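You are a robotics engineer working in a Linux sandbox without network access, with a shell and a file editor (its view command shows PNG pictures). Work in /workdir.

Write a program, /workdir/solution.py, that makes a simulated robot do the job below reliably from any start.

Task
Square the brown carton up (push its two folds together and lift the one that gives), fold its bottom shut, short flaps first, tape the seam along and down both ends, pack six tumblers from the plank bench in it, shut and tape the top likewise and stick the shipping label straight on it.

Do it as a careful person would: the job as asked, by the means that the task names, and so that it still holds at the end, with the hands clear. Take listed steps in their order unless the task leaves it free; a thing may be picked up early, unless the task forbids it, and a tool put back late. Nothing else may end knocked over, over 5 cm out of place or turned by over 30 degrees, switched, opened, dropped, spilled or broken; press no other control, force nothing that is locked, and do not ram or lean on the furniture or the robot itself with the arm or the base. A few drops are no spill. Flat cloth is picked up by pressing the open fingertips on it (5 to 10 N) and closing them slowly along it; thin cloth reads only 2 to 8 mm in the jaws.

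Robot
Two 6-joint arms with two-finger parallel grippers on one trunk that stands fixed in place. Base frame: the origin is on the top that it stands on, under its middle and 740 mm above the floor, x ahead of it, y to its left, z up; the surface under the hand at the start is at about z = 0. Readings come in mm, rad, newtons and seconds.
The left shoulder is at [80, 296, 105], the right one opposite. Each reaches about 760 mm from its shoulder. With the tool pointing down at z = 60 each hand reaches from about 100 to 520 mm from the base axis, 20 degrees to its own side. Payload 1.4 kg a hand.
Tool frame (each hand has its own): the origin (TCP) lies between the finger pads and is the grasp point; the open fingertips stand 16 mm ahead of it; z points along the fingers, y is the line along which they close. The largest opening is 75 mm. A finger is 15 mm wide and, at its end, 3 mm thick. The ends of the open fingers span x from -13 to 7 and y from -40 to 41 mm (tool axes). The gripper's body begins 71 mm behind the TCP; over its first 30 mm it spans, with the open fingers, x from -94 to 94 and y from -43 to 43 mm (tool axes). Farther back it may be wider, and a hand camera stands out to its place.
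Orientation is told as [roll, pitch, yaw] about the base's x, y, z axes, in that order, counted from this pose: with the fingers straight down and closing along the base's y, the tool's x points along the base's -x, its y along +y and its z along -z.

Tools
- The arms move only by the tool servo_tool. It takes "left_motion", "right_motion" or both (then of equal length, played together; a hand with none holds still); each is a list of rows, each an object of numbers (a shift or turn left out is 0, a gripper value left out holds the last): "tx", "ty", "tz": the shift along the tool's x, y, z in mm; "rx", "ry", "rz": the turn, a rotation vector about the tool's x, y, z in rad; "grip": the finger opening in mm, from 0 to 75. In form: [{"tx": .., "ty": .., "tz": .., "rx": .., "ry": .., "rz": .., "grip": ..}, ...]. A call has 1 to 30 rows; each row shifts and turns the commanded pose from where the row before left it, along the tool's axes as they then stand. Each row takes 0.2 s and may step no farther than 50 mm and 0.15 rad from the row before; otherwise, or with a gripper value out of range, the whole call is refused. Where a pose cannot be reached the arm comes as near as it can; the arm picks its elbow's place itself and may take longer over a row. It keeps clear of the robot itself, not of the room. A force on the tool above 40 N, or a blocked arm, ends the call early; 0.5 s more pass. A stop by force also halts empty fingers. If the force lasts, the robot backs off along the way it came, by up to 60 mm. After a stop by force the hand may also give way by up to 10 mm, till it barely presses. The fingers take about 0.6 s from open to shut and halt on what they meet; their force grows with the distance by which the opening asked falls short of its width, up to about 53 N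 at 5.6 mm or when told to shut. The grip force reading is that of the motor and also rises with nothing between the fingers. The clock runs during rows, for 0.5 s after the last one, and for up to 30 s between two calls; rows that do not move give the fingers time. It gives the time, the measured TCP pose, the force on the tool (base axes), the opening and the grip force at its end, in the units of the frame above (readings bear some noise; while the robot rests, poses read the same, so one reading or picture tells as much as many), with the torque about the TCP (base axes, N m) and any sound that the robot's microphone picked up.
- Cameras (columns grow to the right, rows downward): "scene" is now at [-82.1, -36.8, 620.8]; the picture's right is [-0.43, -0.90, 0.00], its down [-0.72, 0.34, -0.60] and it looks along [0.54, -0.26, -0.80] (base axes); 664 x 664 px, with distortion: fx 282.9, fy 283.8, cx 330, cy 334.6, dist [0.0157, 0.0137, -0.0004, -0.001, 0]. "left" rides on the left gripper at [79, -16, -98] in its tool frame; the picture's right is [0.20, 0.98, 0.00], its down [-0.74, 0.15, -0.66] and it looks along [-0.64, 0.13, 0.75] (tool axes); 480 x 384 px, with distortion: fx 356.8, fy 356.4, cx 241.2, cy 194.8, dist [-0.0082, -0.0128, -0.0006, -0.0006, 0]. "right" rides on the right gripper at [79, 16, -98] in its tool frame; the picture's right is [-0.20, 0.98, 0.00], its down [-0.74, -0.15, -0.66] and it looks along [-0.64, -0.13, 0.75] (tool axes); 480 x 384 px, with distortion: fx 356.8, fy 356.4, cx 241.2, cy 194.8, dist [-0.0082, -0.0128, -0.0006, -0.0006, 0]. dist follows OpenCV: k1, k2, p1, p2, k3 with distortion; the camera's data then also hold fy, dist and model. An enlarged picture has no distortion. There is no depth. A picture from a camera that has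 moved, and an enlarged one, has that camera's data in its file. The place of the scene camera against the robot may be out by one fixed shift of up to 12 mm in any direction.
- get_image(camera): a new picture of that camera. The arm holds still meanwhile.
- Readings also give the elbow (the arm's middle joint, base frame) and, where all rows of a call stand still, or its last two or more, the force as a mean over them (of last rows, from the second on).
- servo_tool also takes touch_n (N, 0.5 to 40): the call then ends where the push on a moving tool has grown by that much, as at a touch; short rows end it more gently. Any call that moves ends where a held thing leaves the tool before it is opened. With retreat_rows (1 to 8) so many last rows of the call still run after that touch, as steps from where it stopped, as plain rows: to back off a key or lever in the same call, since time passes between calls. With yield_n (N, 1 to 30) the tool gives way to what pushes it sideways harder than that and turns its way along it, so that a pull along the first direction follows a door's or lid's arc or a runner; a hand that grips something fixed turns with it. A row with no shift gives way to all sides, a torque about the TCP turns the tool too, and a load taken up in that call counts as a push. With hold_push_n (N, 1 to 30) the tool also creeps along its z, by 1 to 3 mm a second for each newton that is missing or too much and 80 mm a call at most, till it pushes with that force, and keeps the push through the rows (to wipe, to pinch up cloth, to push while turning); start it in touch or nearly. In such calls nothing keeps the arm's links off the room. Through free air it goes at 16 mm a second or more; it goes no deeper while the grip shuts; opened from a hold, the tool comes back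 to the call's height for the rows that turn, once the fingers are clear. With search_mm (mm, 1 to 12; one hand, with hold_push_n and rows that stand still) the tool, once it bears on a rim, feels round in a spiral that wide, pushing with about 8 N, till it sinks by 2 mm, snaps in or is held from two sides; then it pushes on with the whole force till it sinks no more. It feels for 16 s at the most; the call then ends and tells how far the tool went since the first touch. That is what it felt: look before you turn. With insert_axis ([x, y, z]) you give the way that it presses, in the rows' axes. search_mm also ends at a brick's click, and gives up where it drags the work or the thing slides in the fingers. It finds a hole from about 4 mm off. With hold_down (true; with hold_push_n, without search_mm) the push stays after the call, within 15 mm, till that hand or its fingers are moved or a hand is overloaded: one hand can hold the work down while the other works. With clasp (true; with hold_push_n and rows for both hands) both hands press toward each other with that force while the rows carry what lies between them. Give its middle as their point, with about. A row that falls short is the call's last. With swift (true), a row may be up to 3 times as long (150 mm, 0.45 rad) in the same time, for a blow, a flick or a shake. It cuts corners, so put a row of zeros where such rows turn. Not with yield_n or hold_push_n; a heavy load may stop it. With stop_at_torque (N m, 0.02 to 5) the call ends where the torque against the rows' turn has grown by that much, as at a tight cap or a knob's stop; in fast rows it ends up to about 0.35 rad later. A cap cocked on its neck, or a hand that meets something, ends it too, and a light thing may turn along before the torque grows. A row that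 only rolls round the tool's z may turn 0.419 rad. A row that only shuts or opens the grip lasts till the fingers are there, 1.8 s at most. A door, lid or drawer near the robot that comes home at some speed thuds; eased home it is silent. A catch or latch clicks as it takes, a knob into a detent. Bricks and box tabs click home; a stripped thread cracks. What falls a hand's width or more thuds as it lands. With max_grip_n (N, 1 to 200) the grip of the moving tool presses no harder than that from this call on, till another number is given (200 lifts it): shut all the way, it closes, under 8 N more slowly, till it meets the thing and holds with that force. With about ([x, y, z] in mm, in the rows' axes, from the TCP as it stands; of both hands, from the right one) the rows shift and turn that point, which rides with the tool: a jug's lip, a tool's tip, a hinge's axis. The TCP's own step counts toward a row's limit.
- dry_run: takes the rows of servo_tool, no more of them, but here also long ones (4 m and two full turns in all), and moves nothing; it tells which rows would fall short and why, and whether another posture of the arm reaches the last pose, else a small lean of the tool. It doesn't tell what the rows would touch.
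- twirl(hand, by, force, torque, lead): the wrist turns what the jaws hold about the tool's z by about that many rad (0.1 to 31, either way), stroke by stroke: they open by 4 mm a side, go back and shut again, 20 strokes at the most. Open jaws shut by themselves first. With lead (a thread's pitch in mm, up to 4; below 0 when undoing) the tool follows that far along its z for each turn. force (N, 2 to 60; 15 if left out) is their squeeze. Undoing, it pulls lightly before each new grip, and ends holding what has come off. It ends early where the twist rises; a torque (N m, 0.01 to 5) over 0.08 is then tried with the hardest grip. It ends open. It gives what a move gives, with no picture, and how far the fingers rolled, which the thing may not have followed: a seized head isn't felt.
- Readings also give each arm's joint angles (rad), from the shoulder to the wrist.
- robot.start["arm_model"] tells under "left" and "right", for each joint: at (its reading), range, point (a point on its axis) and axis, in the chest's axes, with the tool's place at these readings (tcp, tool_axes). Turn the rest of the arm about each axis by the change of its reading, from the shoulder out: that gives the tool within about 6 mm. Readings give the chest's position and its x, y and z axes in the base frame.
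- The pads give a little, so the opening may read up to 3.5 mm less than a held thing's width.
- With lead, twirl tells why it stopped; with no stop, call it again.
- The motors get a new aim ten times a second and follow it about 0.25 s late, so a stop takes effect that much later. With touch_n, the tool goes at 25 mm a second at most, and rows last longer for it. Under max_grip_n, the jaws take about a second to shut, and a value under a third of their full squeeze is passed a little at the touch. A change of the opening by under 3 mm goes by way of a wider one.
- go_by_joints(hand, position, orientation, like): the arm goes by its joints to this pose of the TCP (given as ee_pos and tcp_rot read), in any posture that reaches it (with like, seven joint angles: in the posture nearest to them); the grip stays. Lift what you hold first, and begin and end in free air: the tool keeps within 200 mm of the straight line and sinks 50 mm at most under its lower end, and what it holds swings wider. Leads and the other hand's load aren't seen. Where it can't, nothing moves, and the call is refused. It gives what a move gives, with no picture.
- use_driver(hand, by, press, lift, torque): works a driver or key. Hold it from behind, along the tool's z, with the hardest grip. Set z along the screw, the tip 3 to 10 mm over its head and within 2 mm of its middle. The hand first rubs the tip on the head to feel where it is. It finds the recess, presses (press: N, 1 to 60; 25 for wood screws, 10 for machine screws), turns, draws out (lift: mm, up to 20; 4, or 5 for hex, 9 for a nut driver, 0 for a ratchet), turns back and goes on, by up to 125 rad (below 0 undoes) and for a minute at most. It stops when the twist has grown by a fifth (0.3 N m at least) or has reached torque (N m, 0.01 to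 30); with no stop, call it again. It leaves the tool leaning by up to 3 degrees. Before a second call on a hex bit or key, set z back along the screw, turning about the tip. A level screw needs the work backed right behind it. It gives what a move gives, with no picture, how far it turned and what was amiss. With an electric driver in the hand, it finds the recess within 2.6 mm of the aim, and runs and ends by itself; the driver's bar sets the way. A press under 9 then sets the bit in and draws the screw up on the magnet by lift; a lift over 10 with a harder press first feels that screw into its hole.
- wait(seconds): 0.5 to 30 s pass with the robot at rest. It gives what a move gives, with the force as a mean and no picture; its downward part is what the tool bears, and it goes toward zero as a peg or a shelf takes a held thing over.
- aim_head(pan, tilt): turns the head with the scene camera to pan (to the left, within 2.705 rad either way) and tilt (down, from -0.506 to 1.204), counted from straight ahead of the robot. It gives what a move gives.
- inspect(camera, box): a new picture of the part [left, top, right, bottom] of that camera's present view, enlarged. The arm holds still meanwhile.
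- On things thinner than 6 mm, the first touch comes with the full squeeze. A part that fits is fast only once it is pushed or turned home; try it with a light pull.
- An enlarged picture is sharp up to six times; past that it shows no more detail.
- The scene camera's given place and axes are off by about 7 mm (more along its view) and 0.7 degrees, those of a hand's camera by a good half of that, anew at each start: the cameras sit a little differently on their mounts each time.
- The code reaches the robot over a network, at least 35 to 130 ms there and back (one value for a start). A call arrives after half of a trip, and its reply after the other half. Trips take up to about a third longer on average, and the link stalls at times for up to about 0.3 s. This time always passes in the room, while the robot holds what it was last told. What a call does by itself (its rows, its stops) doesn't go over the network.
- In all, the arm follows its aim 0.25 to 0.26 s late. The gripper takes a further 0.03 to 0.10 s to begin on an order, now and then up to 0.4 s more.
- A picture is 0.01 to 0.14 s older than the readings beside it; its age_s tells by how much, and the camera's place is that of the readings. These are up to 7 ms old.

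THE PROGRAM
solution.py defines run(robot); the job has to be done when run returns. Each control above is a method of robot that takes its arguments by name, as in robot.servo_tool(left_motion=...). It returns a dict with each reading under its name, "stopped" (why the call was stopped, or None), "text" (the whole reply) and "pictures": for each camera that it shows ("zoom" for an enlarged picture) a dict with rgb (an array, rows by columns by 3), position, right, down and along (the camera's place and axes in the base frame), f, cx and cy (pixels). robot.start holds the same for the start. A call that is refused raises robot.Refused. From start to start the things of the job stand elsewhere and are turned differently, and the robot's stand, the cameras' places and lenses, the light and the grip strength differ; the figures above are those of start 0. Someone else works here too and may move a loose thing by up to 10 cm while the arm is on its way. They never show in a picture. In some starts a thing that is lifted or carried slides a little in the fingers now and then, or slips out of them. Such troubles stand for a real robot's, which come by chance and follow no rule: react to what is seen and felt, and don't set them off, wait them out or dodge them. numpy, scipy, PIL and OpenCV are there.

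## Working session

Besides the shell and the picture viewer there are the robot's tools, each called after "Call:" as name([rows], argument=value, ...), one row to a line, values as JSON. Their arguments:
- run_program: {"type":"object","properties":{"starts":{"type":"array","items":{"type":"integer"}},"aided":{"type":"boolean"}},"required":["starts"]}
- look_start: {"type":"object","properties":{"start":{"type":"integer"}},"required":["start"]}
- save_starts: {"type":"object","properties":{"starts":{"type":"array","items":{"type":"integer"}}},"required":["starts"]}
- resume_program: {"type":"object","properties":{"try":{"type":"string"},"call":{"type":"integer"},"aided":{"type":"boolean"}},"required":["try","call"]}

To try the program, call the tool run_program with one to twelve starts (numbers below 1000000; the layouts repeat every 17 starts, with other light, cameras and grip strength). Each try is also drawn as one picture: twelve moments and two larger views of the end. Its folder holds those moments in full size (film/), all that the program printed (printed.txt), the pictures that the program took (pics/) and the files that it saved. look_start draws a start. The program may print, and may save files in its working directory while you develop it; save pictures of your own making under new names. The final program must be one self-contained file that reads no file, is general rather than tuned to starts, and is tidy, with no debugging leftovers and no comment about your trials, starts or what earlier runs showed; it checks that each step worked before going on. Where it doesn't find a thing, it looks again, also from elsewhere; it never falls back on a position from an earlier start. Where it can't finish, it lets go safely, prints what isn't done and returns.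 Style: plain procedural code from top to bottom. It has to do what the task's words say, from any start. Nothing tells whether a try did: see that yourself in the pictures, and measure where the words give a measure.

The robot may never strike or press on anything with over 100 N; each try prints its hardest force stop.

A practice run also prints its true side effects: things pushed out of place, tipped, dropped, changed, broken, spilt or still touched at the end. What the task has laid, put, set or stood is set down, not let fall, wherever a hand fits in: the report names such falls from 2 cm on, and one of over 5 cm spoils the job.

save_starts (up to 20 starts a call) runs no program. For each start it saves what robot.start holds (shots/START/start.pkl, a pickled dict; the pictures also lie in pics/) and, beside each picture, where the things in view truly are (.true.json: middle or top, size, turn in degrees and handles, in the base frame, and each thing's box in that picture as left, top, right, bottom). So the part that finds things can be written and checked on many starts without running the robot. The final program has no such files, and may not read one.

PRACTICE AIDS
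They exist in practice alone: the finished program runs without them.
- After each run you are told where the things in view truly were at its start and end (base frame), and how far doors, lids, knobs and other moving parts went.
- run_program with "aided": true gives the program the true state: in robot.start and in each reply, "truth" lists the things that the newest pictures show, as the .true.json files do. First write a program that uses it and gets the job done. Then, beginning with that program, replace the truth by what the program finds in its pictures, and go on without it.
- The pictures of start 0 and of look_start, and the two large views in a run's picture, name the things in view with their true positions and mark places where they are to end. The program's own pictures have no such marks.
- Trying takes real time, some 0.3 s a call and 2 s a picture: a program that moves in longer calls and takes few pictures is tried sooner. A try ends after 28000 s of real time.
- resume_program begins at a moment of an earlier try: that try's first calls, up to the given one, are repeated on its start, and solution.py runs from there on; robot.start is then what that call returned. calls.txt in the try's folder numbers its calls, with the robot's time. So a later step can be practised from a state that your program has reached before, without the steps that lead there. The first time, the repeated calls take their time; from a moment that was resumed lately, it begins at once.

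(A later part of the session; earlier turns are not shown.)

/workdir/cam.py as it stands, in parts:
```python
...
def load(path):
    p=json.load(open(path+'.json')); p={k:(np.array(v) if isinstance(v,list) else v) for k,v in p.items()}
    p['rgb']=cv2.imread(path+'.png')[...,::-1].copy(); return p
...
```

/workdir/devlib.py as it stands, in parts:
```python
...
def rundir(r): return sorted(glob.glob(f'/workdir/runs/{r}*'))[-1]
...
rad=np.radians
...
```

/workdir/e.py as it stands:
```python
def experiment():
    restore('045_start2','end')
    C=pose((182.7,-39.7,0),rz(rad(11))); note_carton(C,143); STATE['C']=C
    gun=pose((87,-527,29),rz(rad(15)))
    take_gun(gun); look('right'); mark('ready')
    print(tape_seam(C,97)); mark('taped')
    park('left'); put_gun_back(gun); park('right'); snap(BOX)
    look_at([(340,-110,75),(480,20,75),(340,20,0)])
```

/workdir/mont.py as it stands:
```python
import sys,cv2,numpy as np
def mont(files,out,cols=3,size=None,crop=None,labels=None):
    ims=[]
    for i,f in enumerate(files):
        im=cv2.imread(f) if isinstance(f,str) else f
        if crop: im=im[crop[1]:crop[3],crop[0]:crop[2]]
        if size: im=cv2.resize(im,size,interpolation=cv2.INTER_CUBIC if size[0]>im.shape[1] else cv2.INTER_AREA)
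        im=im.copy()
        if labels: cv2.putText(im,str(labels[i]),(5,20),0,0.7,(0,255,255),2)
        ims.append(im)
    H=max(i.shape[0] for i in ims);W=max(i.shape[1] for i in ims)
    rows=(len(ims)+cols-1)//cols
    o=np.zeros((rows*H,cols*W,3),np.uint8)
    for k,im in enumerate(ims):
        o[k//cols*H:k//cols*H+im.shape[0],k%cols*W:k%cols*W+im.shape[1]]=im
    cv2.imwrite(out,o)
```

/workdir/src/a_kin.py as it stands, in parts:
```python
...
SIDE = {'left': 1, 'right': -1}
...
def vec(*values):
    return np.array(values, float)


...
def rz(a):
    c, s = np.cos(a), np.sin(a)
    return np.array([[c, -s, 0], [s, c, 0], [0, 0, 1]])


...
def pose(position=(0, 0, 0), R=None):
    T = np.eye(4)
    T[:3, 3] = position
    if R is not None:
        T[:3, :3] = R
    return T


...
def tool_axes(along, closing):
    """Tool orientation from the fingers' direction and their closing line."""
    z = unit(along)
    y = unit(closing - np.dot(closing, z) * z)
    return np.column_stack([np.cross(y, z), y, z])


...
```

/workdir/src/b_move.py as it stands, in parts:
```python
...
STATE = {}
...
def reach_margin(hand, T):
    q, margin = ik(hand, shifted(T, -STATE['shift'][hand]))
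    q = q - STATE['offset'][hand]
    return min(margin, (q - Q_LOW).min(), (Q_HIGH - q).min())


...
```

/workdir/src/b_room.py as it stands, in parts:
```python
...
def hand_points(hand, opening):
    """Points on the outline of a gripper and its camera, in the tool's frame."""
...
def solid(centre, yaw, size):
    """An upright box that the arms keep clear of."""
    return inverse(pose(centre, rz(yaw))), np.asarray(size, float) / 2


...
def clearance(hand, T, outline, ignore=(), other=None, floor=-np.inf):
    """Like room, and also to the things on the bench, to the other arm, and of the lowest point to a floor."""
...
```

View /workdir/v/a.png

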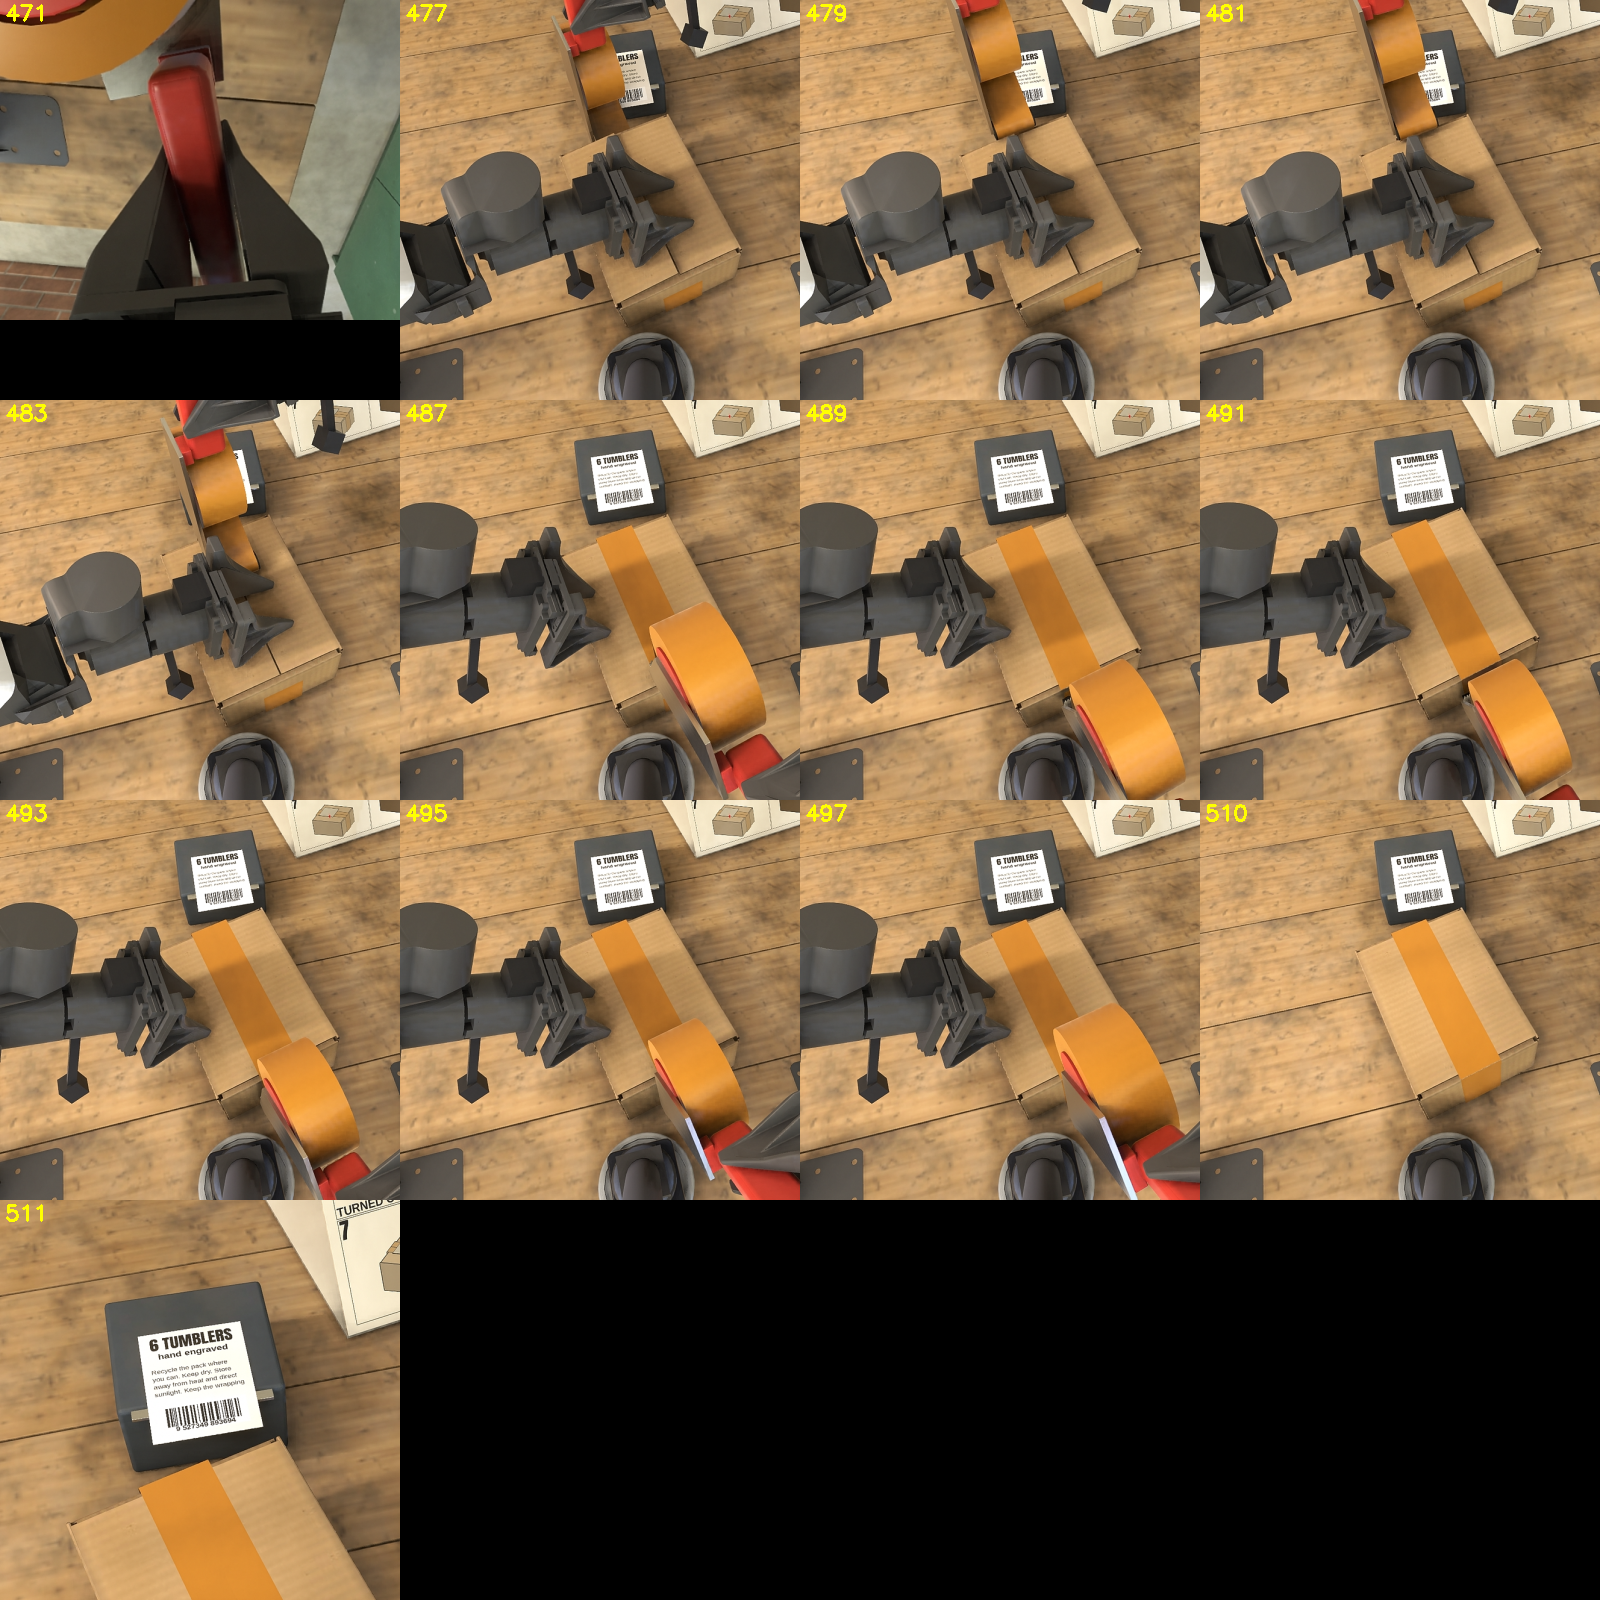

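```bash
cd /workdir
cat > t.py <<'EOF'
from devlib import *
st,_=pickle.load(open(rundir('046')+'/mark_end.pkl','rb')); STATE.update(st)
STATE['solids']={'feeder':solid((417,-45,37),rad(-2),(118,120,74)),'carton':solid((192,-38,48),rad(13),(208,148,97))}
L=pose((384,-43,75),rz(rad(-2)))
for h in SIDE:
  res=[]
  for az in range(-180,180,15):
    for lean in (0,0.15,0.3,0.45):
      for up in (1,-1):
        a=vec(np.cos(rad(az))*np.cos(lean),np.sin(rad(az))*np.cos(lean),-np.sin(lean))
        R=tool_axes(a,up*Z)
        g=vec(-40,0,0)-28*vec(0,np.sin(rad(az)),0)
        T=L@pose(g,R)
        m=min(clearance(h,U,hand_points(h,20),['carton']) for U in (T,T@pose((0,0,-40))))
        res.append((round(m),round(100*reach_margin(h,T)),az,lean,up))
  print(h,sorted(res)[::-1][:14])
EOF
python3 t.py
```

```text
left [(7, 25, -90, 0.15, 1), (4, 29, -75, 0.3, 1), (4, 21, -75, 0.45, 1), (4, 9, -75, 0.15, 1), (3, 69, -15, 0.45, 1), (3, 50, 0, 0.45, 1), (3, 42, 15, 0.45, 1), (3, 38, -60, 0.45, 1), (3, 30, -30, 0.45, -1), (2, 61, -30, 0.45, 1), (2, 46, -45, 0.45, 1), (2, 41, -45, 0.45, -1), (2, 37, 0, 0.3, 1), (2, 31, -45, 0.3, -1)]
right [(4, 16, 75, 0.3, -1), (4, 14, 75, 0.15, -1), (3, 57, 15, 0.45, -1), (3, 56, 0, 0.45, -1), (3, 43, -15, 0.45, -1), (3, 27, 30, 0.45, 1), (3, 27, -30, 0.45, -1), (3, 25, 60, 0.45, -1), (3, 17, 15, 0.45, 1), (2, 44, 0, 0.3, -1), (2, 38, 30, 0.45, -1), (2, 31, 45, 0.45, 1), (2, 27, 45, 0.45, -1), (2, 20, 45, 0.3, 1)]
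```

```bash
cd /workdir; ls; wc -l src/*.py dev.py e.py devlib.py
```

```text
__pycache__
b
build.py
calib0.py
calib1.py
cam.py
dev.py
devlib.py
dry.py
e.py
kin.py
mont.py
mot.py
o
pickcal.py
pics
runs
sheet.py
shots
solution.py
src
start0
t.py
t2.py
v
  126 src/a_kin.py
  194 src/b_move.py
  164 src/b_room.py
  110 src/c_cam.py
   88 src/d_cal.py
  103 src/f_turn.py
   81 src/g_tumbler.py
   87 src/h_flaps.py
   82 src/i_tape.py
  132 dev.py
    8 e.py
   38 devlib.py
 1213 total
```

```bash
cd /workdir; cat src/a_kin.py src/b_move.py
```

```text
import itertools

import numpy as np
import cv2
from scipy.optimize import least_squares
from scipy.spatial.distance import cdist
from scipy.spatial.transform import Rotation

# ---------------------------------------------------------------- geometry

SIDE = {'left': 1, 'right': -1}
OTHER = {'left': 'right', 'right': 'left'}
TOOL_DOWN = np.diag([-1.0, 1.0, -1.0])
Q_LOW = np.array([-2.583, -1.536, 0.035, -1.536, 0.035, -2.059])
Q_HIGH = np.array([3.019, 2.059, 3.054, 1.536, 3.107, 2.059])
UPPER_ARM, FOREARM, FOREARM_BEND, WRIST, HAND, CRANK = 264.0, 252.2, 0.2402, 74.0, 166.3, 44.0
X, Y, Z = np.eye(3)


def vec(*values):
    return np.array(values, float)


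def unit(v):
    return np.asarray(v, float) / np.linalg.norm(v)


def wrap(angle):
    return (angle + np.pi) % (2 * np.pi) - np.pi


def rx(a):
    c, s = np.cos(a), np.sin(a)
    return np.array([[1, 0, 0], [0, c, -s], [0, s, c]])


def ry(a):
    c, s = np.cos(a), np.sin(a)
    return np.array([[c, 0, s], [0, 1, 0], [-s, 0, c]])


def rz(a):
    c, s = np.cos(a), np.sin(a)
    return np.array([[c, -s, 0], [s, c, 0], [0, 0, 1]])


def turn_matrix(rotvec):
    return cv2.Rodrigues(np.asarray(rotvec, float))[0]


def turn_vector(R):
    return Rotation.from_matrix(R).as_rotvec()


def pose(position=(0, 0, 0), R=None):
    T = np.eye(4)
    T[:3, 3] = position
    if R is not None:
        T[:3, :3] = R
    return T


def inverse(T):
    return pose(-T[:3, :3].T @ T[:3, 3], T[:3, :3].T)


def apply(T, points):
    return np.asarray(points, float) @ T[:3, :3].T + T[:3, 3]


def shifted(T, by):
    return pose(T[:3, 3] + by, T[:3, :3])


def tool_axes(along, closing):
    """Tool orientation from the fingers' direction and their closing line."""
    z = unit(along)
    y = unit(closing - np.dot(closing, z) * z)
    return np.column_stack([np.cross(y, z), y, z])


def arm_chain(hand, q):
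    """Tool pose and the shoulder, elbow, two wrist points and the wrist motor's end for joint angles q."""
    s = -SIDE[hand]
    swing = rz(s * q[0])
    shoulder = vec(60, 300 * SIDE[hand], 105.1) + 20 * swing[:, 0]
    elbow = shoulder + UPPER_ARM * swing @ ry(q[1])[:, 2]
    knuckle = elbow + FOREARM * swing @ ry(q[1] + q[2] - FOREARM_BEND)[:, 2]
    B = swing @ ry(q[1] + q[2] + q[3])
    wrist = knuckle + WRIST * B[:, 2]
    R = B @ rx(s * (q[4] - np.pi / 2)) @ rz(s * q[5])
    return pose(wrist + R @ [CRANK, 0, HAND], R), np.array([shoulder, elbow, knuckle, wrist, wrist - 72 * B[:, 0]])


def fk(hand, q):
    return arm_chain(hand, q)[0]


def ik(hand, T):
    """Joint angles for a tool pose, and their least distance from a limit (below 0: out of reach)."""
    s = -SIDE[hand]
    w = T[:3, 3] - T[:3, :3] @ [CRANK, 0, HAND] - [60, 300 * SIDE[hand], 105.1]
    swing = np.arctan2(w[1], w[0])
    M = rz(-swing) @ T[:3, :3]
    side, pitch = -np.arcsin(np.clip(M[1, 2], -1, 1)), np.arctan2(M[0, 2], M[2, 2])
    N = (ry(pitch) @ rx(side)).T @ M
    u, v = np.hypot(w[0], w[1]) - 20 - WRIST * np.sin(pitch), w[2] - WRIST * np.cos(pitch)
    c = (u * u + v * v - UPPER_ARM ** 2 - FOREARM ** 2) / (2 * UPPER_ARM * FOREARM)
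    bend = np.arccos(np.clip(c, -1, 1))
    q2 = np.arctan2(u, v) - np.arctan2(FOREARM * np.sin(bend), UPPER_ARM + FOREARM * np.cos(bend))
    q3 = bend + FOREARM_BEND
    q = vec(s * swing, q2, q3, wrap(pitch - q2 - q3), np.pi / 2 + s * side, s * np.arctan2(N[1, 0], N[0, 0]))
    return q, min((q - Q_LOW).min(), (Q_HIGH - q).min(), 4 * (1 - c))


def gravity_load(hand, q):
    """Rough torque (N m) that the arm's own weight puts on each joint."""
    T, (shoulder, elbow, knuckle, wrist, _) = arm_chain(hand, q)
    places = np.array([(shoulder + elbow) / 2, (elbow + knuckle) / 2, (knuckle + wrist) / 2, wrist,
                       wrist + T[:3, :3] @ [5, 0, 80]])
    weights = 9.81e-3 * vec(1.2, 1.0, 0.45, 0.4, 0.7)
    swing = rz(-SIDE[hand] * q[0])
    load = np.zeros(6)
    for joint, first, point in ((1, 0, shoulder), (2, 1, elbow), (3, 2, knuckle)):
        load[joint] = weights[first:] @ ((places[first:] - point) @ swing[:, 0])
    return load


# ---------------------------------------------------------------- moving

STATE = {}
STIFFNESS = vec(80, 80, 80, 10.5, 10.5, 10.5)


class Trouble(Exception):
    """A step of the job could not be done."""


def begin(robot):
    STATE.update(robot=robot, reading=robot.start, scene_fix=np.eye(4),
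                 sag=np.zeros(6), load={h: (0, None) for h in SIDE},
                 offset={h: np.zeros(6) for h in SIDE}, shift={h: np.zeros(3) for h in SIDE},
                 mount={h: np.eye(4) for h in SIDE}, solids={}, held={h: np.zeros((0, 3)) for h in SIDE})
    STATE['command'] = {h: read_pose(h) for h in SIDE}


def read_joints(hand, reading=None):
    return np.delete((reading or STATE['reading'])[hand + '_joint angles'], 2)


def read_pose(hand, reading=None):
    reading = reading or STATE['reading']
    R = Rotation.from_euler('xyz', reading[hand + '_tcp_rot']).as_matrix() @ TOOL_DOWN
    return pose(reading[hand + '_ee_pos'], R)


def joint_error(hand, q):
    return STATE['offset'][hand] + STATE['sag'] * gravity_load(hand, q)


def to_true(hand, T):
    """Where the tool truly is when it reads T."""
    q = ik(hand, T)[0]
    return true_pose(hand, q + joint_error(hand, q))


def true_pose(hand, q):
    return shifted(fk(hand, q), STATE['shift'][hand])


def true_joints(hand, T):
    return ik(hand, shifted(T, -STATE['shift'][hand]))[0]


def motor_joints(hand, T):
    q = true_joints(hand, T)
    return q - joint_error(hand, q - joint_error(hand, q)) + load_lead(hand, q)


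def load_lead(hand, q):
    """How far the motors' aims must lead for the joints to bear what the hand carries."""
    weight, centre = STATE['load'][hand]
    return 1e-3 * weight * jacobian(hand, q, centre)[2] / STIFFNESS if weight else np.zeros(6)


def where(hand):
    return to_true(hand, read_pose(hand))


def aim(hand):
    told = ik(hand, STATE['command'][hand])[0]
    q = told + joint_error(hand, told)
    for _ in range(3):
        read = told - load_lead(hand, q)
        q = read + joint_error(hand, read)
    return true_pose(hand, q)


def jacobian(hand, q, point):
    """How a point of the tool shifts (mm) and how the tool turns for each joint."""
    T = fk(hand, q)
    others = [fk(hand, q + 1e-4 * step) for step in np.eye(6)]
    return np.array([np.r_[apply(U, point) - apply(T, point), turn_vector(U[:3, :3] @ T[:3, :3].T)]
                     for U in others]).T / 1e-4


def pushing(hand, T, push, point=(3, 0, 16)):
    """The pose to ask for so that the soft arm, held at T, pushes with that force (N) at a point of the tool."""
    q = true_joints(hand, T)
    return true_pose(hand, q + 1e-3 * jacobian(hand, q, point)[:3].T @ np.asarray(push, float) / STIFFNESS)


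def force(hand):
    return vec(*STATE['reading'][hand + '_force'])


def gap(hand):
    return STATE['reading'][hand + '_finger_gap']


def reach_margin(hand, T):
    q, margin = ik(hand, shifted(T, -STATE['shift'][hand]))
    q = q - STATE['offset'][hand]
    return min(margin, (q - Q_LOW).min(), (Q_HIGH - q).min())


def apart(A, B):
    """Distance (mm) and angle (rad) between two poses."""
    cosine = (np.trace(A[:3, :3].T @ B[:3, :3]) - 1) / 2
    return np.linalg.norm(A[:3, 3] - B[:3, 3]), np.arccos(np.clip(cosine, -1, 1))


def between(A, B, share):
    turn = turn_vector(A[:3, :3].T @ B[:3, :3])
    return pose(A[:3, 3] + share * (B[:3, 3] - A[:3, 3]), A[:3, :3] @ turn_matrix(share * turn))


def play(paths, grips=None, **options):
    """Runs the hands through equally long lists of true poses, a row each. Gives the reason of a stop."""
    count = len(next(iter(paths.values())))
    for first in range(0, count, 30):
        motions = {}
        for hand, path in paths.items():
            rows = []
            for T in path[first:first + 30]:
                goal = fk(hand, motor_joints(hand, T))
                step = inverse(STATE['command'][hand]) @ goal
                row = dict(zip(('tx', 'ty', 'tz', 'rx', 'ry', 'rz'),
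                               map(float, [*step[:3, 3], *turn_vector(step[:3, :3])])))
                if grips and hand in grips:
                    row['grip'] = float(grips[hand])
                rows.append(row)
                STATE['command'][hand] = goal
            motions[hand + '_motion'] = rows
        reading = STATE['reading'] = STATE['robot'].servo_tool(**motions, **options)
        stop = reading['stopped'] or ('out of reach' if 'out of reach' in reading['text'] else None)
        if stop:
            print('   STOP', [l[:150] for l in reading['text'].split('\n') if ('stopped' in l and 'as was asked' not in l) or 'out of reach' in l])  # DEV
            for hand in paths:
                STATE['command'][hand] = read_pose(hand)
            return stop
    return None


def move(step=30.0, turn=0.11, grips=None, options=None, **goals):
    """Straight lines through true poses; lists for two hands are passed point by point together."""
    goals = {h: g if isinstance(g, list) else [g] for h, g in goals.items()}
    last = {h: aim(h) for h in goals}
    paths = {h: [] for h in goals}
    for k in range(max(map(len, goals.values()))):
        ends = {h: g[min(k, len(g) - 1)] for h, g in goals.items()}
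        spans = np.array([apart(last[h], ends[h]) for h in goals])
        count = max(1, int(np.ceil((spans / [step, turn]).max() - 1e-6)))
        for h in goals:
            paths[h] += [between(last[h], ends[h], (i + 1) / count) for i in range(count)]
        last = ends
    for h, path in paths.items():
        if min(reach_margin(h, T) for T in path) < 0:
            raise Trouble('the %s hand cannot reach along its way' % h)
    return play(paths, grips, **(options or {}))


def steer(hand, T, push=(0, 0, 0), lead=(0, 0, 0), within=5.0, rounds=2, axes=(1, 1, 1), step=10.0):
    """Brings the fingertips to a pose against what resists, aiming beyond it by what they fall short along the axes.
    Gives that lead, to be kept for the next stretch."""
    for _ in range(rounds):
        move(step=step, **{hand: shifted(pushing(hand, T, push), lead)})
        short = (apply(T, TIP) - apply(where(hand), TIP)) * axes
        print('      short', short.round(), end='')  # DEV
        if np.linalg.norm(short) < within:
            break
        lead = np.clip(lead + short, -25, 25)
    return lead


def bear_down(hand, T, push):
    """Presses on what lies under the fingertips at T."""
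    steer(hand, T, -push * Z, rounds=3, within=3, axes=(1, 1, 0))


def joint_path(hand, waypoints, step=42.0):
    path = []
    for qa, qb in zip(waypoints, waypoints[1:]):
        probes = [true_pose(hand, qa + (qb - qa) * k / 8) for k in range(9)]
        spans = np.array([apart(A, B) for A, B in zip(probes, probes[1:])])
        count = max(1, int(np.ceil(8 * (spans / [step, step / 320]).max())))
        path += [true_pose(hand, qa + (qb - qa) * (k + 1) / count) for k in range(count)]
    return path


def swing(grips=None, **goals):
    """Moves by the joints to true joint angles."""
    paths = {h: joint_path(h, [true_joints(h, aim(h)), np.asarray(q, float)]) for h, q in goals.items()}
    count = max(map(len, paths.values()))
    return play({h: p + p[-1:] * (count - len(p)) for h, p in paths.items()}, grips)


def set_grip(hand, opening, **options):
    play({hand: [aim(hand)]}, {hand: opening}, **options)
    return gap(hand)
```

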